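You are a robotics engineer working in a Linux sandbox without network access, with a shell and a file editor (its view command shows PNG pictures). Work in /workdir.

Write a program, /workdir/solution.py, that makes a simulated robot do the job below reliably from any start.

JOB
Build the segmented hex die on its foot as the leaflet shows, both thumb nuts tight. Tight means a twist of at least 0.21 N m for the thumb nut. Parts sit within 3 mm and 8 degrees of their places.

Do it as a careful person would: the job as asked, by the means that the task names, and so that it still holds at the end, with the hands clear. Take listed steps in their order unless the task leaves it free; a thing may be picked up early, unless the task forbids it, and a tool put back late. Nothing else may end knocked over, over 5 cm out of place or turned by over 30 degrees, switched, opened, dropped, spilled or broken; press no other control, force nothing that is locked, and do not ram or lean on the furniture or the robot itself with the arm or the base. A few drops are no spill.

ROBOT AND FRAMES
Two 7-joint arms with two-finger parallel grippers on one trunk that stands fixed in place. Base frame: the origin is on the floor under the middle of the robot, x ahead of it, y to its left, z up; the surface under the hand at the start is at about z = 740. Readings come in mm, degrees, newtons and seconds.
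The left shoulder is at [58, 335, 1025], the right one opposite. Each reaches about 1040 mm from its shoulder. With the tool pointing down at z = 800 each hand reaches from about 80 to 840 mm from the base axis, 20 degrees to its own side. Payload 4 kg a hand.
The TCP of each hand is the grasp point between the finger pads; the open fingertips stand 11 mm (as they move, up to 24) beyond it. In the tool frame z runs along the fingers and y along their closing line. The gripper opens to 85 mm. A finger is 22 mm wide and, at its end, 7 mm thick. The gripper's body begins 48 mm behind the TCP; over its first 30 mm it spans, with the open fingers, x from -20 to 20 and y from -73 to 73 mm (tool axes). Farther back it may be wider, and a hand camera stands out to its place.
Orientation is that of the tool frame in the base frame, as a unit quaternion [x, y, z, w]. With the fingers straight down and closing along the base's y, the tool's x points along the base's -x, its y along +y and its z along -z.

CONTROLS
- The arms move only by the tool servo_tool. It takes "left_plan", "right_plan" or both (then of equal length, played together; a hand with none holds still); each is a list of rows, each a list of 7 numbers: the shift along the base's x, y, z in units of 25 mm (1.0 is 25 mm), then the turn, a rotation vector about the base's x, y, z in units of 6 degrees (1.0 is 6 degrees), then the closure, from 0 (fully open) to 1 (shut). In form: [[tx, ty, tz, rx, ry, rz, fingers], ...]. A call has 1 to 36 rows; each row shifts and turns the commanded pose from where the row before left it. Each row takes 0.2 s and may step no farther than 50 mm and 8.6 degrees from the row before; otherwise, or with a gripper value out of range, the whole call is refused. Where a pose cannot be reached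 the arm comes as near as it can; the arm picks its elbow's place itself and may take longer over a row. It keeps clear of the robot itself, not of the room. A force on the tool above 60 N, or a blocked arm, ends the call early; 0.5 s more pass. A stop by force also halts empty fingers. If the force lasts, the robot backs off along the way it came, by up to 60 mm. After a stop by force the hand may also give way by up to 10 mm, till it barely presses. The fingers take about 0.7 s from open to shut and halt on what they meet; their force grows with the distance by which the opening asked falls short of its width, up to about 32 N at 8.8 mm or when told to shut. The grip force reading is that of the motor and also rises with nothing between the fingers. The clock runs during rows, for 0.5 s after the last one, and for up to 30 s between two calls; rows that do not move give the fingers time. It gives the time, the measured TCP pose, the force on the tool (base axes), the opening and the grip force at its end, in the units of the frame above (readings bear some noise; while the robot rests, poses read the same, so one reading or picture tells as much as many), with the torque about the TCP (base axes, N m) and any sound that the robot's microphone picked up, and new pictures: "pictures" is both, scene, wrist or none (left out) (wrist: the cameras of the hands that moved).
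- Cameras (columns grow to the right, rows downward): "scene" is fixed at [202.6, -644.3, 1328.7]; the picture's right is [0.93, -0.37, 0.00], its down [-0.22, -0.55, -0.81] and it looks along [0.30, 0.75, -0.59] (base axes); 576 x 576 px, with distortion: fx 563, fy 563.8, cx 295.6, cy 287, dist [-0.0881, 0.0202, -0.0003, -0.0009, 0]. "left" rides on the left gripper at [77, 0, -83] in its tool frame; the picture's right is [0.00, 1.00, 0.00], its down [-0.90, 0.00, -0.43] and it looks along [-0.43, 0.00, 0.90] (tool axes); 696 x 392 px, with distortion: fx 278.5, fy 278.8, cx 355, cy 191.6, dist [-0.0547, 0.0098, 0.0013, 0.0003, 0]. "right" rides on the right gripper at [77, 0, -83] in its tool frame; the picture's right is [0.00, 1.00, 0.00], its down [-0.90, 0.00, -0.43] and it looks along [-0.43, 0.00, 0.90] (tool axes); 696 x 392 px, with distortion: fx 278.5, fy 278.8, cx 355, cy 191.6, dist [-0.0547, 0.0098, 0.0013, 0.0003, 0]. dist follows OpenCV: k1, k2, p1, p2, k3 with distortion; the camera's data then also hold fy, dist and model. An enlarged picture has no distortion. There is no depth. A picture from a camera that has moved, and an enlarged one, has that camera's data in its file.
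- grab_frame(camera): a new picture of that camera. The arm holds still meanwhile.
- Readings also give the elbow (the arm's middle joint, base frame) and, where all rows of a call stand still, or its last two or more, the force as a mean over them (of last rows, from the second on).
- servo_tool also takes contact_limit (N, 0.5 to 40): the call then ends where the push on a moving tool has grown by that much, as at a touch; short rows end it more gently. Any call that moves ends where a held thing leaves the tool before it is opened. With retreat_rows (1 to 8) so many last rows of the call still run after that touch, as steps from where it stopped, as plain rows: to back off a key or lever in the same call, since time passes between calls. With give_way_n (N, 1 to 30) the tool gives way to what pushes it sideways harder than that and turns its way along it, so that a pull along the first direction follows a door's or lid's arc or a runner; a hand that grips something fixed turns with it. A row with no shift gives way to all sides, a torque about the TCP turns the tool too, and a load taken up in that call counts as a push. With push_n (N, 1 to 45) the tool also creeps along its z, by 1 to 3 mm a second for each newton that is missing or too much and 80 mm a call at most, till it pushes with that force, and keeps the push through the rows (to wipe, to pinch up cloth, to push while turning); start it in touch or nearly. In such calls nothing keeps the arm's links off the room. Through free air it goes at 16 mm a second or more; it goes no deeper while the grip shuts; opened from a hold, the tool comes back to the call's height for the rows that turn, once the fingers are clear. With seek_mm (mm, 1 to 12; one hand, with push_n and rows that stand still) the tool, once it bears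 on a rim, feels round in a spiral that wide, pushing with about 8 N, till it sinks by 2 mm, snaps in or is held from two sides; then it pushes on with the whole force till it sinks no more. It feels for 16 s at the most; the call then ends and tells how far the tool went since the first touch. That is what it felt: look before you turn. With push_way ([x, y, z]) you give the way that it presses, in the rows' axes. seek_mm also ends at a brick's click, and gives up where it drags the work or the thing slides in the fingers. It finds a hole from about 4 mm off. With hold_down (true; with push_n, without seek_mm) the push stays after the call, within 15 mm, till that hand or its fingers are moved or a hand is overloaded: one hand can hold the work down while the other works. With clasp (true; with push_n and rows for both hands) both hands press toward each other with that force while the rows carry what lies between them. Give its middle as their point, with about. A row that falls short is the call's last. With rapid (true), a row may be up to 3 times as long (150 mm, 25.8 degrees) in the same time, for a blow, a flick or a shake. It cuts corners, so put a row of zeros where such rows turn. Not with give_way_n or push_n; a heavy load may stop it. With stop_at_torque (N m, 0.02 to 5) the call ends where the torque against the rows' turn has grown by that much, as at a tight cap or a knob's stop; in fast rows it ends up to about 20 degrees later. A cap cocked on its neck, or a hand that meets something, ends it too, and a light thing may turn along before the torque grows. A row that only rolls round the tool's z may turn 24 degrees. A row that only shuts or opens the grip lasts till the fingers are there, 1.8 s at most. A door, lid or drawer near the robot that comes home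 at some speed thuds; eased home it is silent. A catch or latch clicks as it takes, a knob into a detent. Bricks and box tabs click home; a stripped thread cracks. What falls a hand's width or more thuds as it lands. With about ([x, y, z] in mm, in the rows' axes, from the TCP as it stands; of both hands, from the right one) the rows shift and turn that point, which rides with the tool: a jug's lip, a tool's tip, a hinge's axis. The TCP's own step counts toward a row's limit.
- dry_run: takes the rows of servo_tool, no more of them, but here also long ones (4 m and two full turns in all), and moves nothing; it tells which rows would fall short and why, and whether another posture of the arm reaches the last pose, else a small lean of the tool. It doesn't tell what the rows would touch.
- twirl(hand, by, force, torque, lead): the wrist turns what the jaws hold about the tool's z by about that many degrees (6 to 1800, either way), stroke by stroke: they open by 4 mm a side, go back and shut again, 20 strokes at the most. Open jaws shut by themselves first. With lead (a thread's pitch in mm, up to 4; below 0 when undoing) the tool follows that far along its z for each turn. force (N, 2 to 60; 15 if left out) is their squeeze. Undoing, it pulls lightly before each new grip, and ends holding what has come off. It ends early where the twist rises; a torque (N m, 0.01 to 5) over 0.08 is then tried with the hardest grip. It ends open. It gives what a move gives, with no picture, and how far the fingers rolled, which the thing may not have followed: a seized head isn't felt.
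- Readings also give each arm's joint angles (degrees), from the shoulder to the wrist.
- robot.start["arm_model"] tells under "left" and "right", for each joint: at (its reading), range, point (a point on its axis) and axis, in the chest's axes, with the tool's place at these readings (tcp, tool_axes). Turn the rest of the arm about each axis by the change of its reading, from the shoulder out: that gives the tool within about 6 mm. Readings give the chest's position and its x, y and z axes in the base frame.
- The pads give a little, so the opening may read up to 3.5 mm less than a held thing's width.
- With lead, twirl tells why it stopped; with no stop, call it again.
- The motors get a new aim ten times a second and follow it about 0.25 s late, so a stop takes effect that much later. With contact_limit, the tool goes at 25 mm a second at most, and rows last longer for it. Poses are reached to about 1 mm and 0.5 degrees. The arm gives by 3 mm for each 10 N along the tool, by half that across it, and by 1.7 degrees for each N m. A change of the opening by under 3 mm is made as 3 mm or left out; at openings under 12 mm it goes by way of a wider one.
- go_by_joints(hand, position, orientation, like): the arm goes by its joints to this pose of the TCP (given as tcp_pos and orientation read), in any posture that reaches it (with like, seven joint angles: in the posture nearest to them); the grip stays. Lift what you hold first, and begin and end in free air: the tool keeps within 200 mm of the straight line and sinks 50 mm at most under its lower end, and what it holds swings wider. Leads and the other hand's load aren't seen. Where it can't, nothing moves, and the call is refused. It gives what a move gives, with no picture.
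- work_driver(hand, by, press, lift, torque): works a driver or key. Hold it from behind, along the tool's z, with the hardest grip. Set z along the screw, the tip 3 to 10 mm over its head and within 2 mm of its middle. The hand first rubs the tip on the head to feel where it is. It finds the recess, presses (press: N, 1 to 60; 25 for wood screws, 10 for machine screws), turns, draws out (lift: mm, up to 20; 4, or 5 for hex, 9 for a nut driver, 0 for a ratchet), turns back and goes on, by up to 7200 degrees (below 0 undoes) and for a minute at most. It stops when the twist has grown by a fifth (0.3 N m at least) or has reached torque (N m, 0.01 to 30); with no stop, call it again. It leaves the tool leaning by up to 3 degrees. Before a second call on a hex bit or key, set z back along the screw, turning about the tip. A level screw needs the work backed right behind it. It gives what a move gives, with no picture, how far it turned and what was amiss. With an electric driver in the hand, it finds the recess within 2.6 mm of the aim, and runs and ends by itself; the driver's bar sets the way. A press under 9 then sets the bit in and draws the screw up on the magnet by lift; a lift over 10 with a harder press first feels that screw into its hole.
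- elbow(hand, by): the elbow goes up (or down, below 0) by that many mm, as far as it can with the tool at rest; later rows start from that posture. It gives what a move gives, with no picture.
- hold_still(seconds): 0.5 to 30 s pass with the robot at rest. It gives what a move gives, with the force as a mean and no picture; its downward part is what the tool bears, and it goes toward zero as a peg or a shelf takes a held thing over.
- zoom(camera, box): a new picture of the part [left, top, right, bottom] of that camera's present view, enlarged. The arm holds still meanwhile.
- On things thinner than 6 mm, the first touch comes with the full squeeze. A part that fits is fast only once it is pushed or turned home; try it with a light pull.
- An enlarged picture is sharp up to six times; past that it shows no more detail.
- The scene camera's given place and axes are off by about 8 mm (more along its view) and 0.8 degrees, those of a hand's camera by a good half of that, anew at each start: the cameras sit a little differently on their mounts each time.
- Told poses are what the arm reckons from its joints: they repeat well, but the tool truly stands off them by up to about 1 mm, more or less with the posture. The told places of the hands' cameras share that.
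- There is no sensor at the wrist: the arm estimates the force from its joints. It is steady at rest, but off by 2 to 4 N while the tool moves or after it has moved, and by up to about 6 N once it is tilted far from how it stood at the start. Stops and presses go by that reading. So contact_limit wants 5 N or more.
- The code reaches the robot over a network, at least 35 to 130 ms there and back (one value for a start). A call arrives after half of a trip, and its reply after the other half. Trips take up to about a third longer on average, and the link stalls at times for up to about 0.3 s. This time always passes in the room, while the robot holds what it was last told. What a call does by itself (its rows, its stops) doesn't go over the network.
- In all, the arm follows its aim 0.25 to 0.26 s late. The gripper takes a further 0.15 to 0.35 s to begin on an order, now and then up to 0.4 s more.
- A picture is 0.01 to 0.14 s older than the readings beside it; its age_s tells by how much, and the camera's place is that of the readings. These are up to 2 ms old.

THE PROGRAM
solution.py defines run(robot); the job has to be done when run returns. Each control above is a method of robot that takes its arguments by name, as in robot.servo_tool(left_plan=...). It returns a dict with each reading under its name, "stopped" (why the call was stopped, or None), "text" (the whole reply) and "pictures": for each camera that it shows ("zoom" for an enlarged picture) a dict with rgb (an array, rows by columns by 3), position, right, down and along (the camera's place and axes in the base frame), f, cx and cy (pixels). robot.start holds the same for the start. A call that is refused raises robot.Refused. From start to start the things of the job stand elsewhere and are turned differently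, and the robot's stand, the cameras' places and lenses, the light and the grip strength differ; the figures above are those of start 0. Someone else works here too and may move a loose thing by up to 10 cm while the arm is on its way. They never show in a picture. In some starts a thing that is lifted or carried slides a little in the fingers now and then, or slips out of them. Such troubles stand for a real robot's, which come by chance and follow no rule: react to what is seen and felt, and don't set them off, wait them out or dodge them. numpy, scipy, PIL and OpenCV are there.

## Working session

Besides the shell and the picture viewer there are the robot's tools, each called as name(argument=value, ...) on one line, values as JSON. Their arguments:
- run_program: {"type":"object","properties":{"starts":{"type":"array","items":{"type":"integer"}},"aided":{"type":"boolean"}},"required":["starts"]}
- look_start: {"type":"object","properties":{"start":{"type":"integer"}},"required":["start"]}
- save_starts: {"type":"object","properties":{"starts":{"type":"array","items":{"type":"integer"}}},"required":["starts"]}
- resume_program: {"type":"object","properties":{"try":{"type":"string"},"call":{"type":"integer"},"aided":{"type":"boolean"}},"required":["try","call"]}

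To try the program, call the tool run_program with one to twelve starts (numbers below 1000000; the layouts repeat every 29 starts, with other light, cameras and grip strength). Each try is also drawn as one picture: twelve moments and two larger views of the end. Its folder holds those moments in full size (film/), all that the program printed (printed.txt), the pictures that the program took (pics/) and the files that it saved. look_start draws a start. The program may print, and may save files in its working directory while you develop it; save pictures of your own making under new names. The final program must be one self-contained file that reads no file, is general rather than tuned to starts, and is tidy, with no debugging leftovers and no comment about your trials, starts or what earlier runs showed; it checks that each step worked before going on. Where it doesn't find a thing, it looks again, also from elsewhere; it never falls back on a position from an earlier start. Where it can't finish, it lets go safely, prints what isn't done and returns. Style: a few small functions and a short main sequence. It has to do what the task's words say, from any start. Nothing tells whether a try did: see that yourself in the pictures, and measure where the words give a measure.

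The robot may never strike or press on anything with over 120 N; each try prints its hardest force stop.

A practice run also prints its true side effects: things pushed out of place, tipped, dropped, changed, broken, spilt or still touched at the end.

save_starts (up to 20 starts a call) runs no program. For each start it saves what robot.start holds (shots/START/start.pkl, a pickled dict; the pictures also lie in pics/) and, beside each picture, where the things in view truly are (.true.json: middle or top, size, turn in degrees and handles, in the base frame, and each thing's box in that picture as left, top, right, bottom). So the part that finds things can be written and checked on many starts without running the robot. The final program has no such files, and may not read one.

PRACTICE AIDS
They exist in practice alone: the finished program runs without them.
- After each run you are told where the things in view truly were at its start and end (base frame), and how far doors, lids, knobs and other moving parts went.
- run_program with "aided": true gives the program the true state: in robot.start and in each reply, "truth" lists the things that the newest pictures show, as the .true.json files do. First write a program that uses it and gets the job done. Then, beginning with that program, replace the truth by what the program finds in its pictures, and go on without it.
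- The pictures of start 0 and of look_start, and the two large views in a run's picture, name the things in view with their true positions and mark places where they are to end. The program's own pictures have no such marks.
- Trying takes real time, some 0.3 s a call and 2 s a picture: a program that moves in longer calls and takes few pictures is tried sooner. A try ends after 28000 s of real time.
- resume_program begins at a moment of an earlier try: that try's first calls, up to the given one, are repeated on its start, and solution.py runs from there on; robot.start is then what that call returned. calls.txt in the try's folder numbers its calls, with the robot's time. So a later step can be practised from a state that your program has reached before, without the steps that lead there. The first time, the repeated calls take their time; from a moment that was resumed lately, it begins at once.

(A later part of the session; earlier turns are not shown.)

run_program(starts=[58,60,62,64,65,66,68,69,70,71,75,76])

```text
start 58: the program ran to its end; ended at 1328 s after 645 calls; force stops 0; side effects: none; picture: runs/027_start58/film.png
truly, at the start (base frame, mm): carbide segment middle [522.0, -196.0, 770.0], turned 18.0 degrees; carbide segment middle [586.0, -105.0, 770.0], turned -34.0 degrees; carbide segment middle [574.0, -26.0, 770.0], turned -117.0 degrees; carbide segment middle [439.0, 34.0, 770.0], turned -95.0 degrees; carbide segment middle [398.0, -241.0, 758.0], turned -60.0 degrees; carbide segment middle [572.0, -258.0, 747.0], turned 2.0 degrees; stress ring middle [506.0, 358.0, 763.0], turned 152.0 degrees; hexagon setting bar middle [573.0, 158.0, 782.0], turned -147.0 degrees; face washer middle [407.0, 349.0,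 756.0], turned 4.0 degrees; clamp plate middle [593.0, 260.0, 764.0], turned -90.0 degrees; thumb nut middle [431.0, -51.0, 760.0], turned 53.0 degrees; thumb nut middle [624.0, 30.0, 760.0], turned 46.0 degrees; die foot middle [505.0, 60.0, 794.0], turned -90.0 degrees; hex die board middle [505.0, 60.0, 750.0], turned -90.0 degrees; hex die leaflet middle [793.0, 10.0, 873.0], turned -86.0 degrees
truly, at the end (base frame, mm): carbide segment middle [520.0, 52.0, 786.0], turned -32.0 degrees; carbide segment middle [505.0, 43.0, 786.0], turned -90.0 degrees; carbide segment middle [520.0, 69.0, 786.0], turned 29.0 degrees; carbide segment middle [490.0, 69.0, 786.0], turned 151.0 degrees; carbide segment middle [490.0, 52.0, 786.0], turned -151.0 degrees; carbide segment middle [504.0, 78.0, 786.0], turned 93.0 degrees; stress ring middle [505.0, 61.0, 789.0], turned 120.0 degrees; hexagon setting bar middle [505.0, 60.0, 806.0], turned -151.0 degrees; face washer middle [505.0, 61.0, 808.0], turned 4.0 degrees; clamp plate middle [505.0, 60.0, 818.0], turned -91.0 degrees; thumb nut middle [506.0, 110.0, 830.0], turned 40.0 degrees; thumb nut middle [505.0, 10.0, 830.0], turned 4.0 degrees; cloth middle [626.0, -620.0, 761.0], its own corners [[536.0, -705.0, 750.0], [536.0, -599.0, 747.0], [704.0, -615.0, 741.0], [638.0, -723.0, 746.0]], 23% lying open
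Trying again: the segment has left the fingers.
The die is built and both thumb nuts are tight.
end real 2256 cpu 74 calls 645 mem 312

start 60: the program ran to its end; ended at 1204 s after 582 calls; force stops 0; side effects: none; picture: runs/027_start60/film.png
truly, at the start (base frame, mm): carbide segment middle [599.0, -119.0, 770.0], turned 62.0 degrees; carbide segment middle [436.0, -48.0, 770.0], turned 92.0 degrees; carbide segment middle [478.0, -156.0, 770.0], turned 84.0 degrees; carbide segment middle [396.0, -184.0, 770.0], turned -146.0 degrees; carbide segment middle [619.0, -190.0, 770.0], turned -126.0 degrees; carbide segment middle [626.0, 60.0, 770.0], turned 167.0 degrees; stress ring middle [388.0, 122.0, 765.0], turned -46.0 degrees; hexagon setting bar middle [436.0, 20.0, 782.0], turned -107.0 degrees; face washer middle [390.0, 279.0, 756.0], turned 142.0 degrees; clamp plate middle [593.0, 210.0, 764.0], turned -90.0 degrees; thumb nut middle [489.0, 173.0, 760.0], turned 50.0 degrees; thumb nut middle [364.0, 194.0, 752.0], turned -21.0 degrees; die foot middle [505.0, 10.0, 794.0], turned -90.0 degrees; hex die board middle [505.0, 10.0, 750.0], turned -90.0 degrees; hex die leaflet middle [766.0, 22.0, 873.0], turned -92.0 degrees
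truly, at the end (base frame, mm): carbide segment middle [505.0, 28.0, 786.0], turned 89.0 degrees; carbide segment middle [490.0, 19.0, 786.0], turned 149.0 degrees; carbide segment middle [520.0, 2.0, 786.0], turned -31.0 degrees; carbide segment middle [490.0, 2.0, 786.0], turned -151.0 degrees; carbide segment middle [505.0, -7.0, 786.0], turned -92.0 degrees; carbide segment middle [520.0, 19.0, 786.0], turned 29.0 degrees; stress ring middle [505.0, 11.0, 789.0], turned -48.0 degrees; hexagon setting bar middle [505.0, 11.0, 806.0], turned -91.0 degrees; face washer middle [505.0, 11.0, 808.0], turned 127.0 degrees; clamp plate middle [504.0, 10.0, 818.0], turned -91.0 degrees; thumb nut middle [506.0, 60.0, 830.0], turned 22.0 degrees; thumb nut middle [504.0, -40.0, 830.0], turned 19.0 degrees; cloth middle [626.0, -670.0, 761.0], its own corners [[536.0, -755.0, 750.0], [536.0, -649.0, 747.0], [704.0, -665.0, 741.0], [638.0, -773.0, 746.0]], 23% lying open
Trying again: the stress ring has left the fingers.
The die is built and both thumb nuts are tight.
end real 2060 cpu 67 calls 582 mem 314

start 62: the program ran to its end; ended at 1246 s after 612 calls; force stops 0; side effects: none; picture: runs/027_start62/film.png
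truly, at the start (base frame, mm): carbide segment middle [565.0, 109.0, 770.0], turned 80.0 degrees; carbide segment middle [475.0, -50.0, 770.0], turned -98.0 degrees; carbide segment middle [539.0, -127.0, 770.0], turned 69.0 degrees; carbide segment middle [484.0, -262.0, 748.0], turned -160.0 degrees; carbide segment middle [460.0, -86.0, 770.0], turned 101.0 degrees; carbide segment middle [541.0, 22.0, 770.0], turned -94.0 degrees; stress ring middle [338.0, 111.0, 765.0], turned 115.0 degrees; hexagon setting bar middle [551.0, -43.0, 782.0], turned 98.0 degrees; face washer middle [427.0, 331.0, 756.0], turned 132.0 degrees; clamp plate middle [543.0, 260.0, 764.0], turned -90.0 degrees; thumb nut middle [329.0, 1.0, 760.0], turned -150.0 degrees; thumb nut middle [309.0, 269.0, 754.0], turned 88.0 degrees; die foot middle [455.0, 60.0, 794.0], turned -90.0 degrees; hex die board middle [455.0, 60.0, 750.0], turned -90.0 degrees; hex die leaflet middle [757.0, 9.0, 873.0], turned -97.0 degrees
truly, at the end (base frame, mm): carbide segment middle [454.0, 77.0, 786.0], turned 89.0 degrees; carbide segment middle [455.0, 43.0, 786.0], turned -91.0 degrees; carbide segment middle [470.0, 51.0, 786.0], turned -31.0 degrees; carbide segment middle [440.0, 52.0, 786.0], turned -150.0 degrees; carbide segment middle [470.0, 68.0, 786.0], turned 29.0 degrees; carbide segment middle [440.0, 69.0, 786.0], turned 151.0 degrees; stress ring middle [455.0, 60.0, 789.0], turned 127.0 degrees; hexagon setting bar middle [455.0, 60.0, 806.0], turned 89.0 degrees; face washer middle [455.0, 61.0, 808.0], turned 116.0 degrees; clamp plate middle [455.0, 60.0, 818.0], turned -91.0 degrees; thumb nut middle [455.0, 110.0, 830.0], turned -151.0 degrees; thumb nut middle [454.0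, 10.0, 830.0], turned 116.0 degrees; cloth middle [576.0, -620.0, 761.0], its own corners [[486.0, -705.0, 750.0], [486.0, -599.0, 747.0], [654.0, -614.0, 741.0], [588.0, -723.0, 746.0]], 23% lying open
The die is built and both thumb nuts are tight.
end real 2145 cpu 69 calls 612 mem 312

start 64: the program ran to its end; ended at 1223 s after 568 calls; force stops 0; side effects: none; picture: runs/027_start64/film.png
truly, at the start (base frame, mm): carbide segment middle [424.0, -213.0, 770.0], turned 95.0 degrees; carbide segment middle [562.0, -172.0, 770.0], turned -162.0 degrees; carbide segment middle [343.0, 49.0, 770.0], turned 82.0 degrees; carbide segment middle [352.0, 143.0, 770.0], turned 92.0 degrees; carbide segment middle [549.0, 46.0, 770.0], turned -113.0 degrees; carbide segment middle [457.0, -59.0, 770.0], turned -97.0 degrees; stress ring middle [380.0, 195.0, 765.0], turned -90.0 degrees; hexagon setting bar middle [353.0, -164.0, 782.0], turned -110.0 degrees; face washer middle [351.0, 357.0, 754.0], turned -124.0 degrees; clamp plate middle [543.0, 260.0, 764.0], turned -90.0 degrees; thumb nut middle [381.0, -3.0, 760.0], turned -15.0 degrees; thumb nut middle [415.0, 360.0, 750.0], turned 10.0 degrees; die foot middle [455.0, 60.0, 794.0], turned -90.0 degrees; hex die board middle [455.0, 60.0, 750.0], turned -90.0 degrees; hex die leaflet middle [742.0, 161.0, 873.0], turned -88.0 degrees
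truly, at the end (base frame, mm): carbide segment middle [440.0, 52.0, 786.0], turned -150.0 degrees; carbide segment middle [470.0, 52.0, 786.0], turned -30.0 degrees; carbide segment middle [440.0, 69.0, 786.0], turned 150.0 degrees; carbide segment middle [470.0, 69.0, 786.0], turned 29.0 degrees; stress ring middle [455.0, 61.0, 789.0], turned -93.0 degrees; hexagon setting bar middle [455.0, 61.0, 806.0], turned -91.0 degrees; face washer middle [454.0, 61.0, 808.0], turned 180.0 degrees; clamp plate middle [456.0, 61.0, 818.0], turned -91.0 degrees; thumb nut middle [456.0, 111.0, 830.0], turned -26.0 degrees; thumb nut middle [454.0, 11.0, 830.0], turned -87.0 degrees; cloth middle [576.0, -620.0, 761.0], its own corners [[486.0, -705.0, 750.0], [486.0, -599.0, 747.0], [654.0, -614.0, 741.0], [588.0, -723.0, 746.0]], 23% lying open
The die is built and both thumb nuts are tight.
end real 2067 cpu 63 calls 568 mem 313

start 65: the program ran to its end; ended at 1539 s after 624 calls; force stops 0; side effects: none; picture: runs/027_start65/film.png
truly, at the start (base frame, mm): carbide segment middle [597.0, -45.0, 758.0], turned -164.0 degrees; carbide segment middle [327.0, -210.0, 770.0], turned -179.0 degrees; carbide segment middle [463.0, -149.0, 770.0], turned -1.0 degrees; carbide segment middle [595.0, -173.0, 758.0], turned 13.0 degrees; carbide segment middle [316.0, 53.0, 758.0], turned 160.0 degrees; carbide segment middle [353.0, 22.0, 770.0], turned -72.0 degrees; stress ring middle [329.0, 123.0, 765.0], turned 178.0 degrees; hexagon setting bar middle [349.0, -72.0, 782.0], turned -132.0 degrees; face washer middle [468.0, 118.0, 756.0], turned -16.0 degrees; clamp plate middle [543.0, 160.0, 764.0], turned -90.0 degrees; thumb nut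 middle [467.0, 226.0, 760.0], turned 72.0 degrees; thumb nut middle [399.0, 275.0, 754.0], turned 0.0 degrees; die foot middle [455.0, -40.0, 794.0], turned -90.0 degrees; hex die board middle [455.0, -40.0, 750.0], turned -90.0 degrees; hex die leaflet middle [750.0, -72.0, 873.0], turned -94.0 degrees
truly, at the end (base frame, mm): carbide segment middle [452.0, -57.0, 786.0], turned -99.0 degrees; carbide segment middle [327.0, -210.0, 770.0], turned -179.0 degrees; carbide segment middle [471.0, -33.0, 786.0], turned 25.0 degrees; carbide segment middle [457.0, -23.0, 786.0], turned 85.0 degrees; carbide segment middle [469.0, -50.0, 786.0], turned -37.0 degrees; carbide segment middle [439.0, -32.0, 786.0], turned 153.0 degrees; stress ring middle [329.0, 123.0, 765.0], turned 178.0 degrees; hexagon setting bar middle [349.0, -72.0, 782.0], turned -132.0 degrees; face washer middle [468.0, 118.0, 756.0], turned -16.0 degrees; clamp plate middle [543.0, 160.0, 764.0], turned -90.0 degrees; thumb nut middle [467.0, 226.0, 760.0], turned 72.0 degrees; thumb nut middle [399.0, 275.0, 754.0], turned 0.0 degrees; cloth middle [576.0, -720.0, 761.0], its own corners [[486.0, -805.0, 750.0], [486.0, -699.0, 747.0], [654.0, -714.0, 741.0], [588.0, -823.0, 746.0]], 23% lying open
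Trying again: the segment does not sit in its place.
Trying again: the segment does not go into its place.
Trying again: the segment had to be pushed.
Trying again: the segment had to be pushed.
Trying again: the segment had to be pushed.
Trying again: the segment had to be pushed.
Trying again: the segment had to be pushed.
Trying again: the segment had to be pushed.
Trying again: the segment had to be pushed.
Trying again: the segment had to be pushed.
Trying again: the segment had to be pushed.
Trying again: the segment had to be pushed.
Trying again: the segment had to be pushed.
Trying again: the segment had to be pushed.
Trying again: the segment had to be pushed.
Trying again: the segment had to be pushed.
Trying again: the segment had to be pushed.
Trying again: the segment had to be pushed.
Trying again: the segment had to be pushed.
Trying again: the segment had to be pushed.
Trying again: the segment had to be pushed.
Trying again: the segment had to be pushed.
Not done: segment, segment, stress ring, hex bar, washer, clamp plate, thumb nut, thumb nut.
end real 2267 cpu 429 calls 624 mem 311

start 66: the program ran to its end; ended at 1478 s after 699 calls; force stops 0; side effects: none; picture: runs/027_start66/film.png
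truly, at the start (base frame, mm): carbide segment middle [536.0, -39.0, 770.0], turned 159.0 degrees; carbide segment middle [533.0, -131.0, 770.0], turned 14.0 degrees; carbide segment middle [616.0, -148.0, 748.0], turned -115.0 degrees; carbide segment middle [609.0, -244.0, 747.0], turned 89.0 degrees; carbide segment middle [330.0, -131.0, 770.0], turned -8.0 degrees; carbide segment middle [502.0, -183.0, 770.0], turned -21.0 degrees; stress ring middle [339.0, 17.0, 765.0], turned 83.0 degrees; hexagon setting bar middle [544.0, -191.0, 782.0], turned 163.0 degrees; face washer middle [419.0, 74.0, 756.0], turned -28.0 degrees; clamp plate middle [543.0, 110.0, 764.0], turned -90.0 degrees; thumb nut middle [356.0, 216.0, 754.0], turned -1.0 degrees; thumb nut middle [291.0, 79.0, 748.0], turned -82.0 degrees; die foot middle [455.0, -90.0, 794.0], turned -90.0 degrees; hex die board middle [455.0, -90.0, 750.0], turned -90.0 degrees; hex die leaflet middle [733.0, -171.0, 873.0], turned -91.0 degrees
truly, at the end (base frame, mm): carbide segment middle [440.0, -80.0, 786.0], turned 149.0 degrees; carbide segment middle [470.0, -81.0, 786.0], turned 30.0 degrees; carbide segment middle [440.0, -98.0, 786.0], turned -151.0 degrees; carbide segment middle [456.0, -72.0, 786.0], turned 89.0 degrees; carbide segment middle [470.0, -98.0, 786.0], turned -30.0 degrees; carbide segment middle [455.0, -107.0, 786.0], turned -90.0 degrees; stress ring middle [456.0, -89.0, 789.0], turned 52.0 degrees; hexagon setting bar middle [456.0, -90.0, 806.0], turned -151.0 degrees; face washer middle [455.0, -89.0, 808.0], turned -26.0 degrees; clamp plate middle [455.0, -89.0, 818.0], turned -90.0 degrees; thumb nut middle [455.0, -139.0, 830.0], turned 146.0 degrees; thumb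 nut middle [455.0, -39.0, 830.0], turned 137.0 degrees; cloth middle [576.0, -770.0, 761.0], its own corners [[486.0, -855.0, 750.0], [486.0, -749.0, 747.0], [654.0, -764.0, 741.0], [588.0, -873.0, 746.0]], 23% lying open
The die is built and both thumb nuts are tight.
end real 2420 cpu 76 calls 699 mem 313

start 68: the program ran to its end; ended at 1333 s after 659 calls; force stops 0; side effects: none; picture: runs/027_start68/film.png
truly, at the start (base frame, mm): carbide segment middle [331.0, -238.0, 770.0], turned -95.0 degrees; carbide segment middle [528.0, -320.0, 770.0], turned -42.0 degrees; carbide segment middle [295.0, -151.0, 747.0], turned -92.0 degrees; carbide segment middle [504.0, -242.0, 770.0], turned 38.0 degrees; carbide segment middle [507.0, -367.0, 770.0], turned 130.0 degrees; carbide segment middle [557.0, -283.0, 770.0], turned 113.0 degrees; stress ring middle [350.0, -63.0, 765.0], turned -24.0 degrees; hexagon setting bar middle [328.0, -326.0, 782.0], turned 164.0 degrees; face washer middle [339.0, 46.0, 756.0], turned -54.0 degrees; clamp plate middle [543.0, 110.0, 764.0], turned -90.0 degrees; thumb nut middle [359.0, 169.0, 760.0], turned 35.0 degrees; thumb nut middle [568.0, -29.0, 760.0], turned -45.0 degrees; die foot middle [455.0, -90.0, 794.0], turned -90.0 degrees; hex die board middle [455.0, -90.0, 750.0], turned -90.0 degrees; hex die leaflet middle [725.0, -15.0, 873.0], turned -86.0 degrees
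truly, at the end (base frame, mm): carbide segment middle [470.0, -98.0, 786.0], turned -31.0 degrees; carbide segment middle [455.0, -107.0, 786.0], turned -90.0 degrees; carbide segment middle [440.0, -98.0, 786.0], turned -151.0 degrees; carbide segment middle [470.0, -81.0, 786.0], turned 29.0 degrees; carbide segment middle [440.0, -80.0, 786.0], turned 150.0 degrees; carbide segment middle [455.0, -72.0, 786.0], turned 89.0 degrees; stress ring middle [455.0, -89.0, 789.0], turned -41.0 degrees; hexagon setting bar middle [455.0, -89.0, 806.0], turned -151.0 degrees; face washer middle [455.0, -90.0, 808.0], turned -85.0 degrees; clamp plate middle [455.0, -90.0, 818.0], turned -90.0 degrees; thumb nut middle [454.0, -140.0, 830.0], turned 1.0 degrees; thumb nut middle [456.0, -40.0, 830.0], turned -93.0 degrees; cloth middle [576.0, -770.0, 761.0], its own corners [[486.0, -855.0, 750.0], [486.0, -749.0, 747.0], [654.0, -764.0, 741.0], [588.0, -873.0, 746.0]], 23% lying open
Trying again: the segment has left the fingers.
Trying again: the segment has left the fingers.
The die is built and both thumb nuts are tight.
end real 2281 cpu 80 calls 659 mem 312

start 69: the program ran to its end; ended at 1236 s after 581 calls; force stops 0; side effects: none; picture: runs/027_start69/film.png
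truly, at the start (base frame, mm): carbide segment middle [596.0, -63.0, 770.0], turned 128.0 degrees; carbide segment middle [571.0, -217.0, 770.0], turned -15.0 degrees; carbide segment middle [611.0, -130.0, 770.0], turned -96.0 degrees; carbide segment middle [652.0, 165.0, 770.0], turned 98.0 degrees; carbide segment middle [684.0, 67.0, 770.0], turned -17.0 degrees; carbide segment middle [434.0, 2.0, 770.0], turned -158.0 degrees; stress ring middle [435.0, 128.0, 765.0], turned 171.0 degrees; hexagon setting bar middle [669.0, -82.0, 782.0], turned 97.0 degrees; face washer middle [554.0, 199.0, 756.0], turned -38.0 degrees; clamp plate middle [643.0, 260.0, 764.0], turned -90.0 degrees; thumb nut middle [534.0, -56.0, 760.0], turned 178.0 degrees; thumb nut middle [629.0, 121.0, 760.0], turned 77.0 degrees; die foot middle [555.0, 60.0, 794.0], turned -90.0 degrees; hex die board middle [555.0, 60.0, 750.0], turned -90.0 degrees; hex die leaflet middle [838.0, 186.0, 873.0], turned -97.0 degrees
truly, at the end (base frame, mm): carbide segment middle [570.0, 52.0, 786.0], turned -30.0 degrees; carbide segment middle [556.0, 77.0, 786.0], turned 89.0 degrees; carbide segment middle [541.0, 69.0, 786.0], turned 148.0 degrees; carbide segment middle [555.0, 43.0, 786.0], turned -90.0 degrees; carbide segment middle [571.0, 69.0, 786.0], turned 29.0 degrees; stress ring middle [556.0, 60.0, 789.0], turned 171.0 degrees; hexagon setting bar middle [555.0, 60.0, 806.0], turned 89.0 degrees; face washer middle [555.0, 60.0, 808.0], turned -51.0 degrees; clamp plate middle [556.0, 60.0, 818.0], turned -91.0 degrees; thumb nut middle [555.0, 10.0, 830.0], turned 163.0 degrees; thumb nut middle [556.0, 110.0, 830.0], turned 49.0 degrees; cloth middle [676.0, -620.0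, 761.0], its own corners [[586.0, -705.0, 750.0], [586.0, -599.0, 747.0], [754.0, -615.0, 741.0], [688.0, -723.0, 746.0]], 23% lying open
Trying again: the stress ring is no longer where it was.
The die is built and both thumb nuts are tight.
end real 2155 cpu 77 calls 581 mem 315

start 70: the program ran to its end; ended at 1444 s after 687 calls; force stops 0; side effects: none; picture: runs/027_start70/film.png
truly, at the start (base frame, mm): carbide segment middle [596.0, -91.0, 758.0], turned -145.0 degrees; carbide segment middle [541.0, 20.0, 770.0], turned 113.0 degrees; carbide segment middle [302.0, -197.0, 747.0], turned 91.0 degrees; carbide segment middle [295.0, -6.0, 748.0], turned -82.0 degrees; carbide segment middle [515.0, -297.0, 770.0], turned -147.0 degrees; carbide segment middle [394.0, -291.0, 770.0], turned 124.0 degrees; stress ring middle [404.0, 141.0, 765.0], turned 33.0 degrees; hexagon setting bar middle [483.0, -367.0, 750.0], turned 83.0 degrees; face washer middle [374.0, -108.0, 756.0], turned -94.0 degrees; clamp plate middle [543.0, 160.0, 764.0], turned -90.0 degrees; thumb nut middle [311.0, 199.0, 751.0], turned -64.0 degrees; thumb nut middle [535.0, -36.0, 760.0], turned 46.0 degrees; die foot middle [455.0, -40.0, 794.0], turned -90.0 degrees; hex die board middle [455.0, -40.0, 750.0], turned -90.0 degrees; hex die leaflet middle [742.0, 55.0, 873.0], turned -85.0 degrees
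truly, at the end (base frame, mm): carbide segment middle [470.0, -48.0, 786.0], turned -31.0 degrees; carbide segment middle [470.0, -31.0, 786.0], turned 30.0 degrees; carbide segment middle [440.0, -48.0, 786.0], turned -152.0 degrees; carbide segment middle [456.0, -23.0, 786.0], turned 90.0 degrees; carbide segment middle [455.0, -57.0, 786.0], turned -91.0 degrees; carbide segment middle [441.0, -31.0, 786.0], turned 149.0 degrees; stress ring middle [455.0, -40.0, 789.0], turned 31.0 degrees; hexagon setting bar middle [456.0, -40.0, 806.0], turned -31.0 degrees; face washer middle [455.0, -40.0, 808.0], turned -94.0 degrees; clamp plate middle [455.0, -40.0, 818.0], turned -91.0 degrees; thumb nut middle [455.0, -90.0, 830.0], turned 4.0 degrees; thumb nut middle [456.0, 10.0, 830.0], turned 19.0 degrees; cloth middle [576.0, -720.0, 761.0], its own corners [[486.0, -805.0, 750.0], [486.0, -699.0, 747.0], [654.0, -714.0, 741.0], [588.0, -823.0, 746.0]], 23% lying open
The die is built and both thumb nuts are tight.
end real 2437 cpu 77 calls 687 mem 314

start 71: the program ran to its end; ended at 1303 s after 632 calls; force stops 0; side effects: none; picture: runs/027_start71/film.png
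truly, at the start (base frame, mm): carbide segment middle [574.0, -81.0, 770.0], turned 174.0 degrees; carbide segment middle [556.0, -257.0, 770.0], turned 32.0 degrees; carbide segment middle [402.0, -189.0, 770.0], turned -179.0 degrees; carbide segment middle [358.0, -341.0, 758.0], turned -30.0 degrees; carbide segment middle [490.0, -270.0, 770.0], turned -59.0 degrees; carbide segment middle [538.0, -105.0, 770.0], turned -156.0 degrees; stress ring middle [380.0, 95.0, 765.0], turned -90.0 degrees; hexagon setting bar middle [409.0, -279.0, 782.0], turned -60.0 degrees; face washer middle [452.0, 133.0, 756.0], turned 96.0 degrees; clamp plate middle [543.0, 160.0, 764.0], turned -90.0 degrees; thumb nut middle [565.0, -209.0, 760.0], turned -38.0 degrees; thumb nut middle [333.0, -20.0, 760.0], turned -138.0 degrees; hex die leaflet middle [749.0, 59.0, 873.0], turned -87.0 degrees; die foot middle [455.0, -40.0, 794.0], turned -90.0 degrees; hex die board middle [455.0, -40.0, 750.0], turned -90.0 degrees
truly, at the end (base frame, mm): carbide segment middle [440.0, -31.0, 786.0], turned 150.0 degrees; carbide segment middle [470.0, -48.0, 786.0], turned -31.0 degrees; carbide segment middle [440.0, -49.0, 786.0], turned -151.0 degrees; carbide segment middle [455.0, -23.0, 786.0], turned 89.0 degrees; carbide segment middle [455.0, -57.0, 786.0], turned -91.0 degrees; carbide segment middle [470.0, -31.0, 786.0], turned 30.0 degrees; stress ring middle [455.0, -40.0, 789.0], turned -87.0 degrees; hexagon setting bar middle [455.0, -40.0, 806.0], turned -91.0 degrees; face washer middle [455.0, -40.0, 808.0], turned 80.0 degrees; clamp plate middle [455.0, -40.0, 818.0], turned -91.0 degrees; thumb nut middle [455.0, -90.0, 830.0], turned -46.0 degrees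; thumb nut middle [456.0, 10.0, 830.0], turned -153.0 degrees; cloth middle [576.0, -720.0, 761.0], its own corners [[486.0, -805.0, 750.0], [486.0, -699.0, 747.0], [654.0, -714.0, 741.0], [588.0, -823.0, 746.0]], 23% lying open
Trying again: the right hand finds no clear way.
Trying again: the stress ring is no longer where it was.
Trying again: the thumb nut has left the fingers.
The die is built and both thumb nuts are tight.
end real 2251 cpu 94 calls 632 mem 314

start 75: the program ran to its end; ended at 1733 s after 804 calls; force stops 0; side effects: none; picture: runs/027_start75/film.png
truly, at the start (base frame, mm): carbide segment middle [536.0, -368.0, 770.0], turned -81.0 degrees; carbide segment middle [602.0, -109.0, 770.0], turned -56.0 degrees; carbide segment middle [516.0, -310.0, 770.0], turned -83.0 degrees; carbide segment middle [536.0, 12.0, 770.0], turned 84.0 degrees; carbide segment middle [354.0, -327.0, 747.0], turned 142.0 degrees; carbide segment middle [597.0, -400.0, 770.0], turned 151.0 degrees; stress ring middle [514.0, 109.0, 765.0], turned -21.0 degrees; hexagon setting bar middle [587.0, -241.0, 782.0], turned 59.0 degrees; face washer middle [372.0, -92.0, 755.0], turned 35.0 degrees; clamp plate middle [593.0, 60.0, 764.0], turned -90.0 degrees; thumb nut middle [360.0, -25.0, 751.0], turned -132.0 degrees; thumb nut middle [395.0, -160.0, 760.0], turned -171.0 degrees; die foot middle [505.0, -140.0, 794.0], turned -90.0 degrees; hex die board middle [505.0, -140.0, 750.0], turned -90.0 degrees; hex die leaflet middle [795.0, -38.0, 873.0], turned -95.0 degrees
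truly, at the end (base frame, mm): carbide segment middle [520.0, -148.0, 786.0], turned -31.0 degrees; carbide segment middle [521.0, -131.0, 786.0], turned 29.0 degrees; carbide segment middle [490.0, -148.0, 786.0], turned -150.0 degrees; carbide segment middle [491.0, -131.0, 786.0], turned 149.0 degrees; carbide segment middle [505.0, -122.0, 786.0], turned 89.0 degrees; stress ring middle [506.0, -140.0, 789.0], turned -34.0 degrees; hexagon setting bar middle [506.0, -140.0, 806.0], turned 89.0 degrees; face washer middle [506.0, -139.0, 808.0], turned 7.0 degrees; clamp plate middle [506.0, -140.0, 818.0], turned -90.0 degrees; thumb nut middle [505.0, -189.0, 830.0], turned -58.0 degrees; thumb nut middle [506.0, -89.0, 830.0], turned 158.0 degrees
Trying again: the segment has left the fingers.
Trying again: the segment has left the fingers.
Trying again: the segment has turned in the fingers.
Trying again: the hex bar has left the fingers.
Trying again: the washer has left the fingers.
Trying again: the washer has left the fingers.
The die is built and both thumb nuts are tight.
end real 2641 cpu 161 calls 804 mem 313

start 76: the program ran to its end; ended at 1365 s after 639 calls; force stops 0; side effects: none; picture: runs/027_start76/film.png
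truly, at the start (base frame, mm): carbide segment middle [616.0, -179.0, 770.0], turned -14.0 degrees; carbide segment middle [534.0, -153.0, 770.0], turned 93.0 degrees; carbide segment middle [467.0, 153.0, 770.0], turned 110.0 degrees; carbide segment middle [394.0, 24.0, 770.0], turned 115.0 degrees; carbide segment middle [623.0, -125.0, 770.0], turned 74.0 degrees; carbide segment middle [345.0, -174.0, 748.0], turned 83.0 degrees; stress ring middle [379.0, 135.0, 765.0], turned 139.0 degrees; hexagon setting bar middle [531.0, -68.0, 782.0], turned -152.0 degrees; face washer middle [377.0, 288.0, 756.0], turned -132.0 degrees; clamp plate middle [593.0, 260.0, 764.0], turned -90.0 degrees; thumb nut middle [591.0, 164.0, 760.0], turned 80.0 degrees; thumb nut middle [484.0, 314.0, 760.0], turned -18.0 degrees; die foot middle [505.0, 60.0, 794.0], turned -90.0 degrees; hex die board middle [505.0, 60.0, 750.0], turned -90.0 degrees; hex die leaflet middle [803.0, 30.0, 873.0], turned -94.0 degrees
truly, at the end (base frame, mm): carbide segment middle [505.0, 43.0, 786.0], turned -90.0 degrees; carbide segment middle [505.0, 77.0, 786.0], turned 90.0 degrees; carbide segment middle [490.0, 69.0, 786.0], turned 150.0 degrees; carbide segment middle [520.0, 52.0, 786.0], turned -31.0 degrees; carbide segment middle [520.0, 69.0, 786.0], turned 29.0 degrees; carbide segment middle [490.0, 52.0, 786.0], turned -150.0 degrees; stress ring middle [505.0, 61.0, 789.0], turned 152.0 degrees; hexagon setting bar middle [505.0, 60.0, 806.0], turned -151.0 degrees; face washer middle [505.0, 61.0, 808.0], turned -150.0 degrees; clamp plate middle [505.0, 60.0, 818.0], turned -91.0 degrees; thumb nut middle [505.0, 110.0, 830.0], turned 45.0 degrees; thumb nut middle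 [504.0, 10.0, 830.0], turned -70.0 degrees; cloth middle [626.0, -620.0, 761.0], its own corners [[536.0, -705.0, 750.0], [536.0, -599.0, 747.0], [704.0, -614.0, 741.0], [638.0, -723.0, 746.0]], 23% lying open
The die is built and both thumb nuts are tight.
end real 2296 cpu 69 calls 639 mem 312
```

```bash
cd /workdir; awk '/step 3 advance/{f=1} f' runs/027_start65/notes.txt | cut -c1-200 | head -95; grep -n "no clear way" -B6 -A4 runs/027_start71/notes.txt | cut -c1-200
```

```text
[192] == step 3 advance clock 410.10 real 646 cpu 61
[196] close segment 0.64 [315.37  52.94 759.71] [-0.  0. -1.] (right 1.24 () False)
[199] last look (73.73 0.67) [ 0.09  0.27 -0.11]
[202] gripped 13.70 13.60 [-0.02  0.31 -0.4 ] 0.00 31.20
[204] load 0.80 [3.13 0.19 1.44] [-1.19 -0.03 -0.23] (94.58 80.14 80.19 80.33)
[207] load 0.76 [ 0.5   0.04 -0.86] [-0.02 -0.14 -0.25] (90.14 76.62 76.47 76.67)
[207] foot [0.75 0.09 0.04] 0.10 (377.69 0.68)
[209] lowered segment [ 3.12 -1.99 36.82] tips 54.53
[211] load 0.74 [-0.01  0.05  0.04] [-0.03  0.01 -0.06] (87.20 -1.38 -0.99 73.68)
[211] foot [0.47 0.05 0.05] 0.08 (383.42 0.67)
[213] lowered segment [ 3.29 -1.32 36.97] tips 54.73
[215] load 0.75 [-0.01 -0.01  0.01] [0.05 0.01 0.03] (89.54 -0.53 -0.33 -4.13)
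[215] foot [0.78 0.17 0.04] 0.11 (374.25 0.67)
[217] lowered segment [ 3.07 -1.21 36.67] tips 54.43
[218] TROUBLE the segment does not go into its place
[218] == step 3 recover clock 449.20 real 704 cpu 62
[219] load 0.74 [ 0.01 -0.02 -0.04] [ 0.02 -0.1  -0.04] (86.70 -0.43 -1.44 -4.31)
[221] load 0.81 [-0.5  -0.07  0.95] [0.02 0.15 0.46] (95.50 79.42 79.71 79.53)
[222] landed [-0.15 -0.01  0.95] [562.27 -59.66 770.18] 1.20 [-0. -0. -1.]
[229] foot seen (842.72 0.51)
[229] SITS NOT 3 segment 0.30 [1.39 0.04 1.21] 4.30
[229] sits 0 segment 0.73 [ 1.21 -0.34  1.27] 3.28
[229] sits 1 segment 0.77 [ 1.31 -1.69  1.25] 4.77
[229] sits 2 segment 0.77 [-0.22 -1.44  1.63] 2.48
[229] SITS NOT 4 segment 0.18 [-1.23 -0.86  0.42] 5.65
[229] SITS NOT 5 segment 0.29 [ 0.86 -0.14  0.85] 4.61
[233] around [454.21 -39.96 761.18] ((bar 0.69 [350 -72 785] 0) (ent 0.56 [561 -56 773] 0) (her 0.71 [467 118 757] 0))
[233] == step 3 advance clock 475.70 real 758 cpu 79
[237] close segment 0.74 [562.08 -56.33 771.69] [ 0. -0. -1.] (right 0.36 () False)
[240] last look (72.17 0.66) [-0.24  0.07 -0.17]
[243] gripped 13.70 13.60 [ 0.12  0.45 -0.38] 0.00 31.00
[245] load 0.77 [3.24 0.12 1.76] [-0.36  0.13 -0.69] (93.94 77.38 77.48 65.48)
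[247] load 0.71 [ 0.35 -0.05 -0.61] [ 0.08 -0.07  0.37] (84.49 0.07 2.02 1.07)
[247] foot [ 0.2  -0.39  0.04] 0.06 (371.45 0.62)
[249] lowered segment [ 3.12 -0.95 35.6 ] tips 53.93
[251] load 0.71 [ 0.04 -0.   -0.08] [ 0.02 -0.11  0.09] (83.86 -4.38 -1.17 63.75)
[251] foot [ 0.23 -0.35  0.03] 0.06 (376.22 0.62)
[255] lowered segment [0.65 0.21 9.3 ] tips 27.53
[258] dropped in 0.00
[264] foot seen (392.83 0.38)
[264] sits 3 segment 0.68 [-0.31 -1.96  2.  ] 5.91
[264] sits 0 segment 0.58 [-1.73 -0.16  1.17] 6.03
[264] sits 1 segment 0.72 [ 1.51 -1.61  1.57] 4.66
[264] sits 2 segment 0.80 [-0.24 -1.36  1.37] 2.90
[264] SITS NOT 4 segment 0.25 [-1.92 -0.48  0.62] 5.33
[264] SITS NOT 5 segment 0.34 [-1.2  -0.59  0.26] 5.02
[264] == step 4 advance clock 538.10 real 830 cpu 80
[268] close segment 0.76 [ 594.89 -173.06  759.84] [-0.  0. -1.] (right 0.40 () False)
[271] last look (90.25 0.76) [ 0.02  0.34 -0.18]
[274] gripped 13.70 13.60 [ 0.24 -0.27 -0.13] 0.00 30.80
[276] load 0.80 [3.39 0.04 0.93] [-0.3  -0.36 -0.01] (99.82 83.43 83.40 53.37)
[278] load 0.76 [-0.02 -0.01  0.19] [0.06 0.27 0.09] (93.57 3.98 -1.11 0.21)
[278] foot [ 0.77 -0.29  0.08] 0.07 (465.17 0.69)
[282] lowered segment [-0.57  0.6   9.25] tips 27.83
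[285] dropped in 0.00
[291] foot seen (297.86 0.35)
[291] sits 4 segment 0.67 [2.57 0.16 1.64] 4.66
[291] SITS NOT 0 segment 0.65 [-2.01  0.22  1.46] 8.07
[291] sits 1 segment 0.64 [ 2.1  -1.99  1.69] 4.78
[291] sits 2 segment 0.67 [ 0.07 -0.87  1.1 ] 3.26
[291] sits 3 segment 0.70 [-0.19 -1.84  1.8 ] 6.74
[291] SITS NOT 5 segment 0.32 [-0.71  0.65  1.53] 3.37
[291] == step 0 advance clock 585.50 real 889 cpu 82
[295] close segment 0.67 [451.94 -57.61 787.6 ] [-0.  0. -1.] None
[298] shoved segment [451.94 -57.61 787.6 ] [-28.59  10.41   0.  ] 0.00 [-0.09 -0.09 -0.81]
[298] TROUBLE the segment had to be pushed
[298] == step 0 recover clock 602.60 real 910 cpu 85
[304] foot seen (410.23 0.39)
[304] SITS NOT 0 segment 0.75 [-2.23 -0.38  0.8 ] 8.34
[304] sits 1 segment 0.73 [ 1.53 -1.8   0.75] 4.97
[304] sits 2 segment 0.78 [-0.06 -1.29  0.69] 3.35
[304] sits 3 segment 0.65 [-0.18 -2.01  1.13] 6.15
[304] sits 4 segment 0.72 [ 2.41 -0.23  0.5 ] 4.59
[304] SITS NOT 5 segment 0.32 [-0.86 -0.12  0.16] 4.27
[308] around [454.21 -39.96 761.18] ((bar 0.68 [350 -72 785] 0) (ent 0.52 [452 -58 787] 0) (her 0.71 [467 118 757] 0))
[308] == step 0 advance clock 620.60 real 949 cpu 100
[312] close segment 0.74 [451.87 -57.73 787.42] [ 0.  0. -1.] None
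[315] shoved segment [451.87 -57.73 787.42] [-28.59  10.41   0.  ] 0.00 [ 0.25 -0.02 -0.54]
[315] TROUBLE the segment had to be pushed
[315] == step 0 recover clock 650.60 real 982 cpu 102
[321] foot seen (544.84 0.44)
[321] SITS NOT 0 segment 0.67 [-2.1  -0.15  1.76] 8.89
[321] sits 1 segment 0.69 [ 1.5  -1.89  1.86] 4.56
[321] sits 2 segment 0.75 [-0.34 -1.32  1.28] 2.97
[321] sits 3 segment 0.63 [ 0.02 -2.3   1.42] 6.71
[321] sits 4 segment 0.69 [ 2.59 -0.26  1.12] 4.59
[321] SITS NOT 5 segment 0.28 [-0.21 -0.59  2.21] 2.66
[325] around [454.21 -39.96 761.18] ((bar 0.64 [349 -72 784] 0) (ent 0.54 [452 -58 786] 0) (ent 0.44 [433 -94 785] 90) (her 0.71 [467 118 757] 0))
[325] == step 0 advance clock 668.40 real 1020 cpu 117
[329] close segment 0.72 [452.04 -57.49 787.37] [-0. -0. -1.] None
[332] shoved segment [452.04 -57.49 787.37] [-28.59  10.41   0.  ] 0.00 [-0.52 -0.05 -0.58]
[332] TROUBLE the segment had to be pushed
[332] == step 0 recover clock 697.80 real 1053 cpu 119
[338] foot seen (347.28 0.37)
[338] SITS NOT 0 segment 0.75 [-2.07 -0.2   1.14] 8.57
79-[206] SITS NOT 5 segment 0.25 [ 0.37 -0.26 -0.35] 2.56
80-[206] == step 5 advance clock 425.50 real 702 cpu 48
81-[210] gone segment [664.02 -82.35 748.5 ]
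82-[214] around [664.02 -82.35 760.78] ((bar 0.49 [669 -18 745] 90) (nut 0.75 [ 565 -211  760] 0) (ent 0.47 [689 -31 822] 90) (ent 0.43 [690 -70 822] 90))
83-[218] gone segment [688.61 -31.5  821.77]
84-[222] around [688.61 -31.5  760.78] ((ent 0.50 [669  -8 751] 90))
85:[224] TROUBLE the right hand finds no clear way
86-[224] == step 5 recover clock 478.80 real 774 cpu 68
87-[228] around [ 429.81 -229.95  760.78] ((bar 0.62 [ 389 -246  762] 90) (ent 0.60 [ 402 -189  770] 0) (nut 0.75 [ 565 -211  760] 0))
88-[228] == step 5 advance clock 485.40 real 786 cpu 71
89-[232] close segment 0.60 [ 401.95 -189.43  769.78] [-0. -0. -1.] (right 0.49 () False)
```

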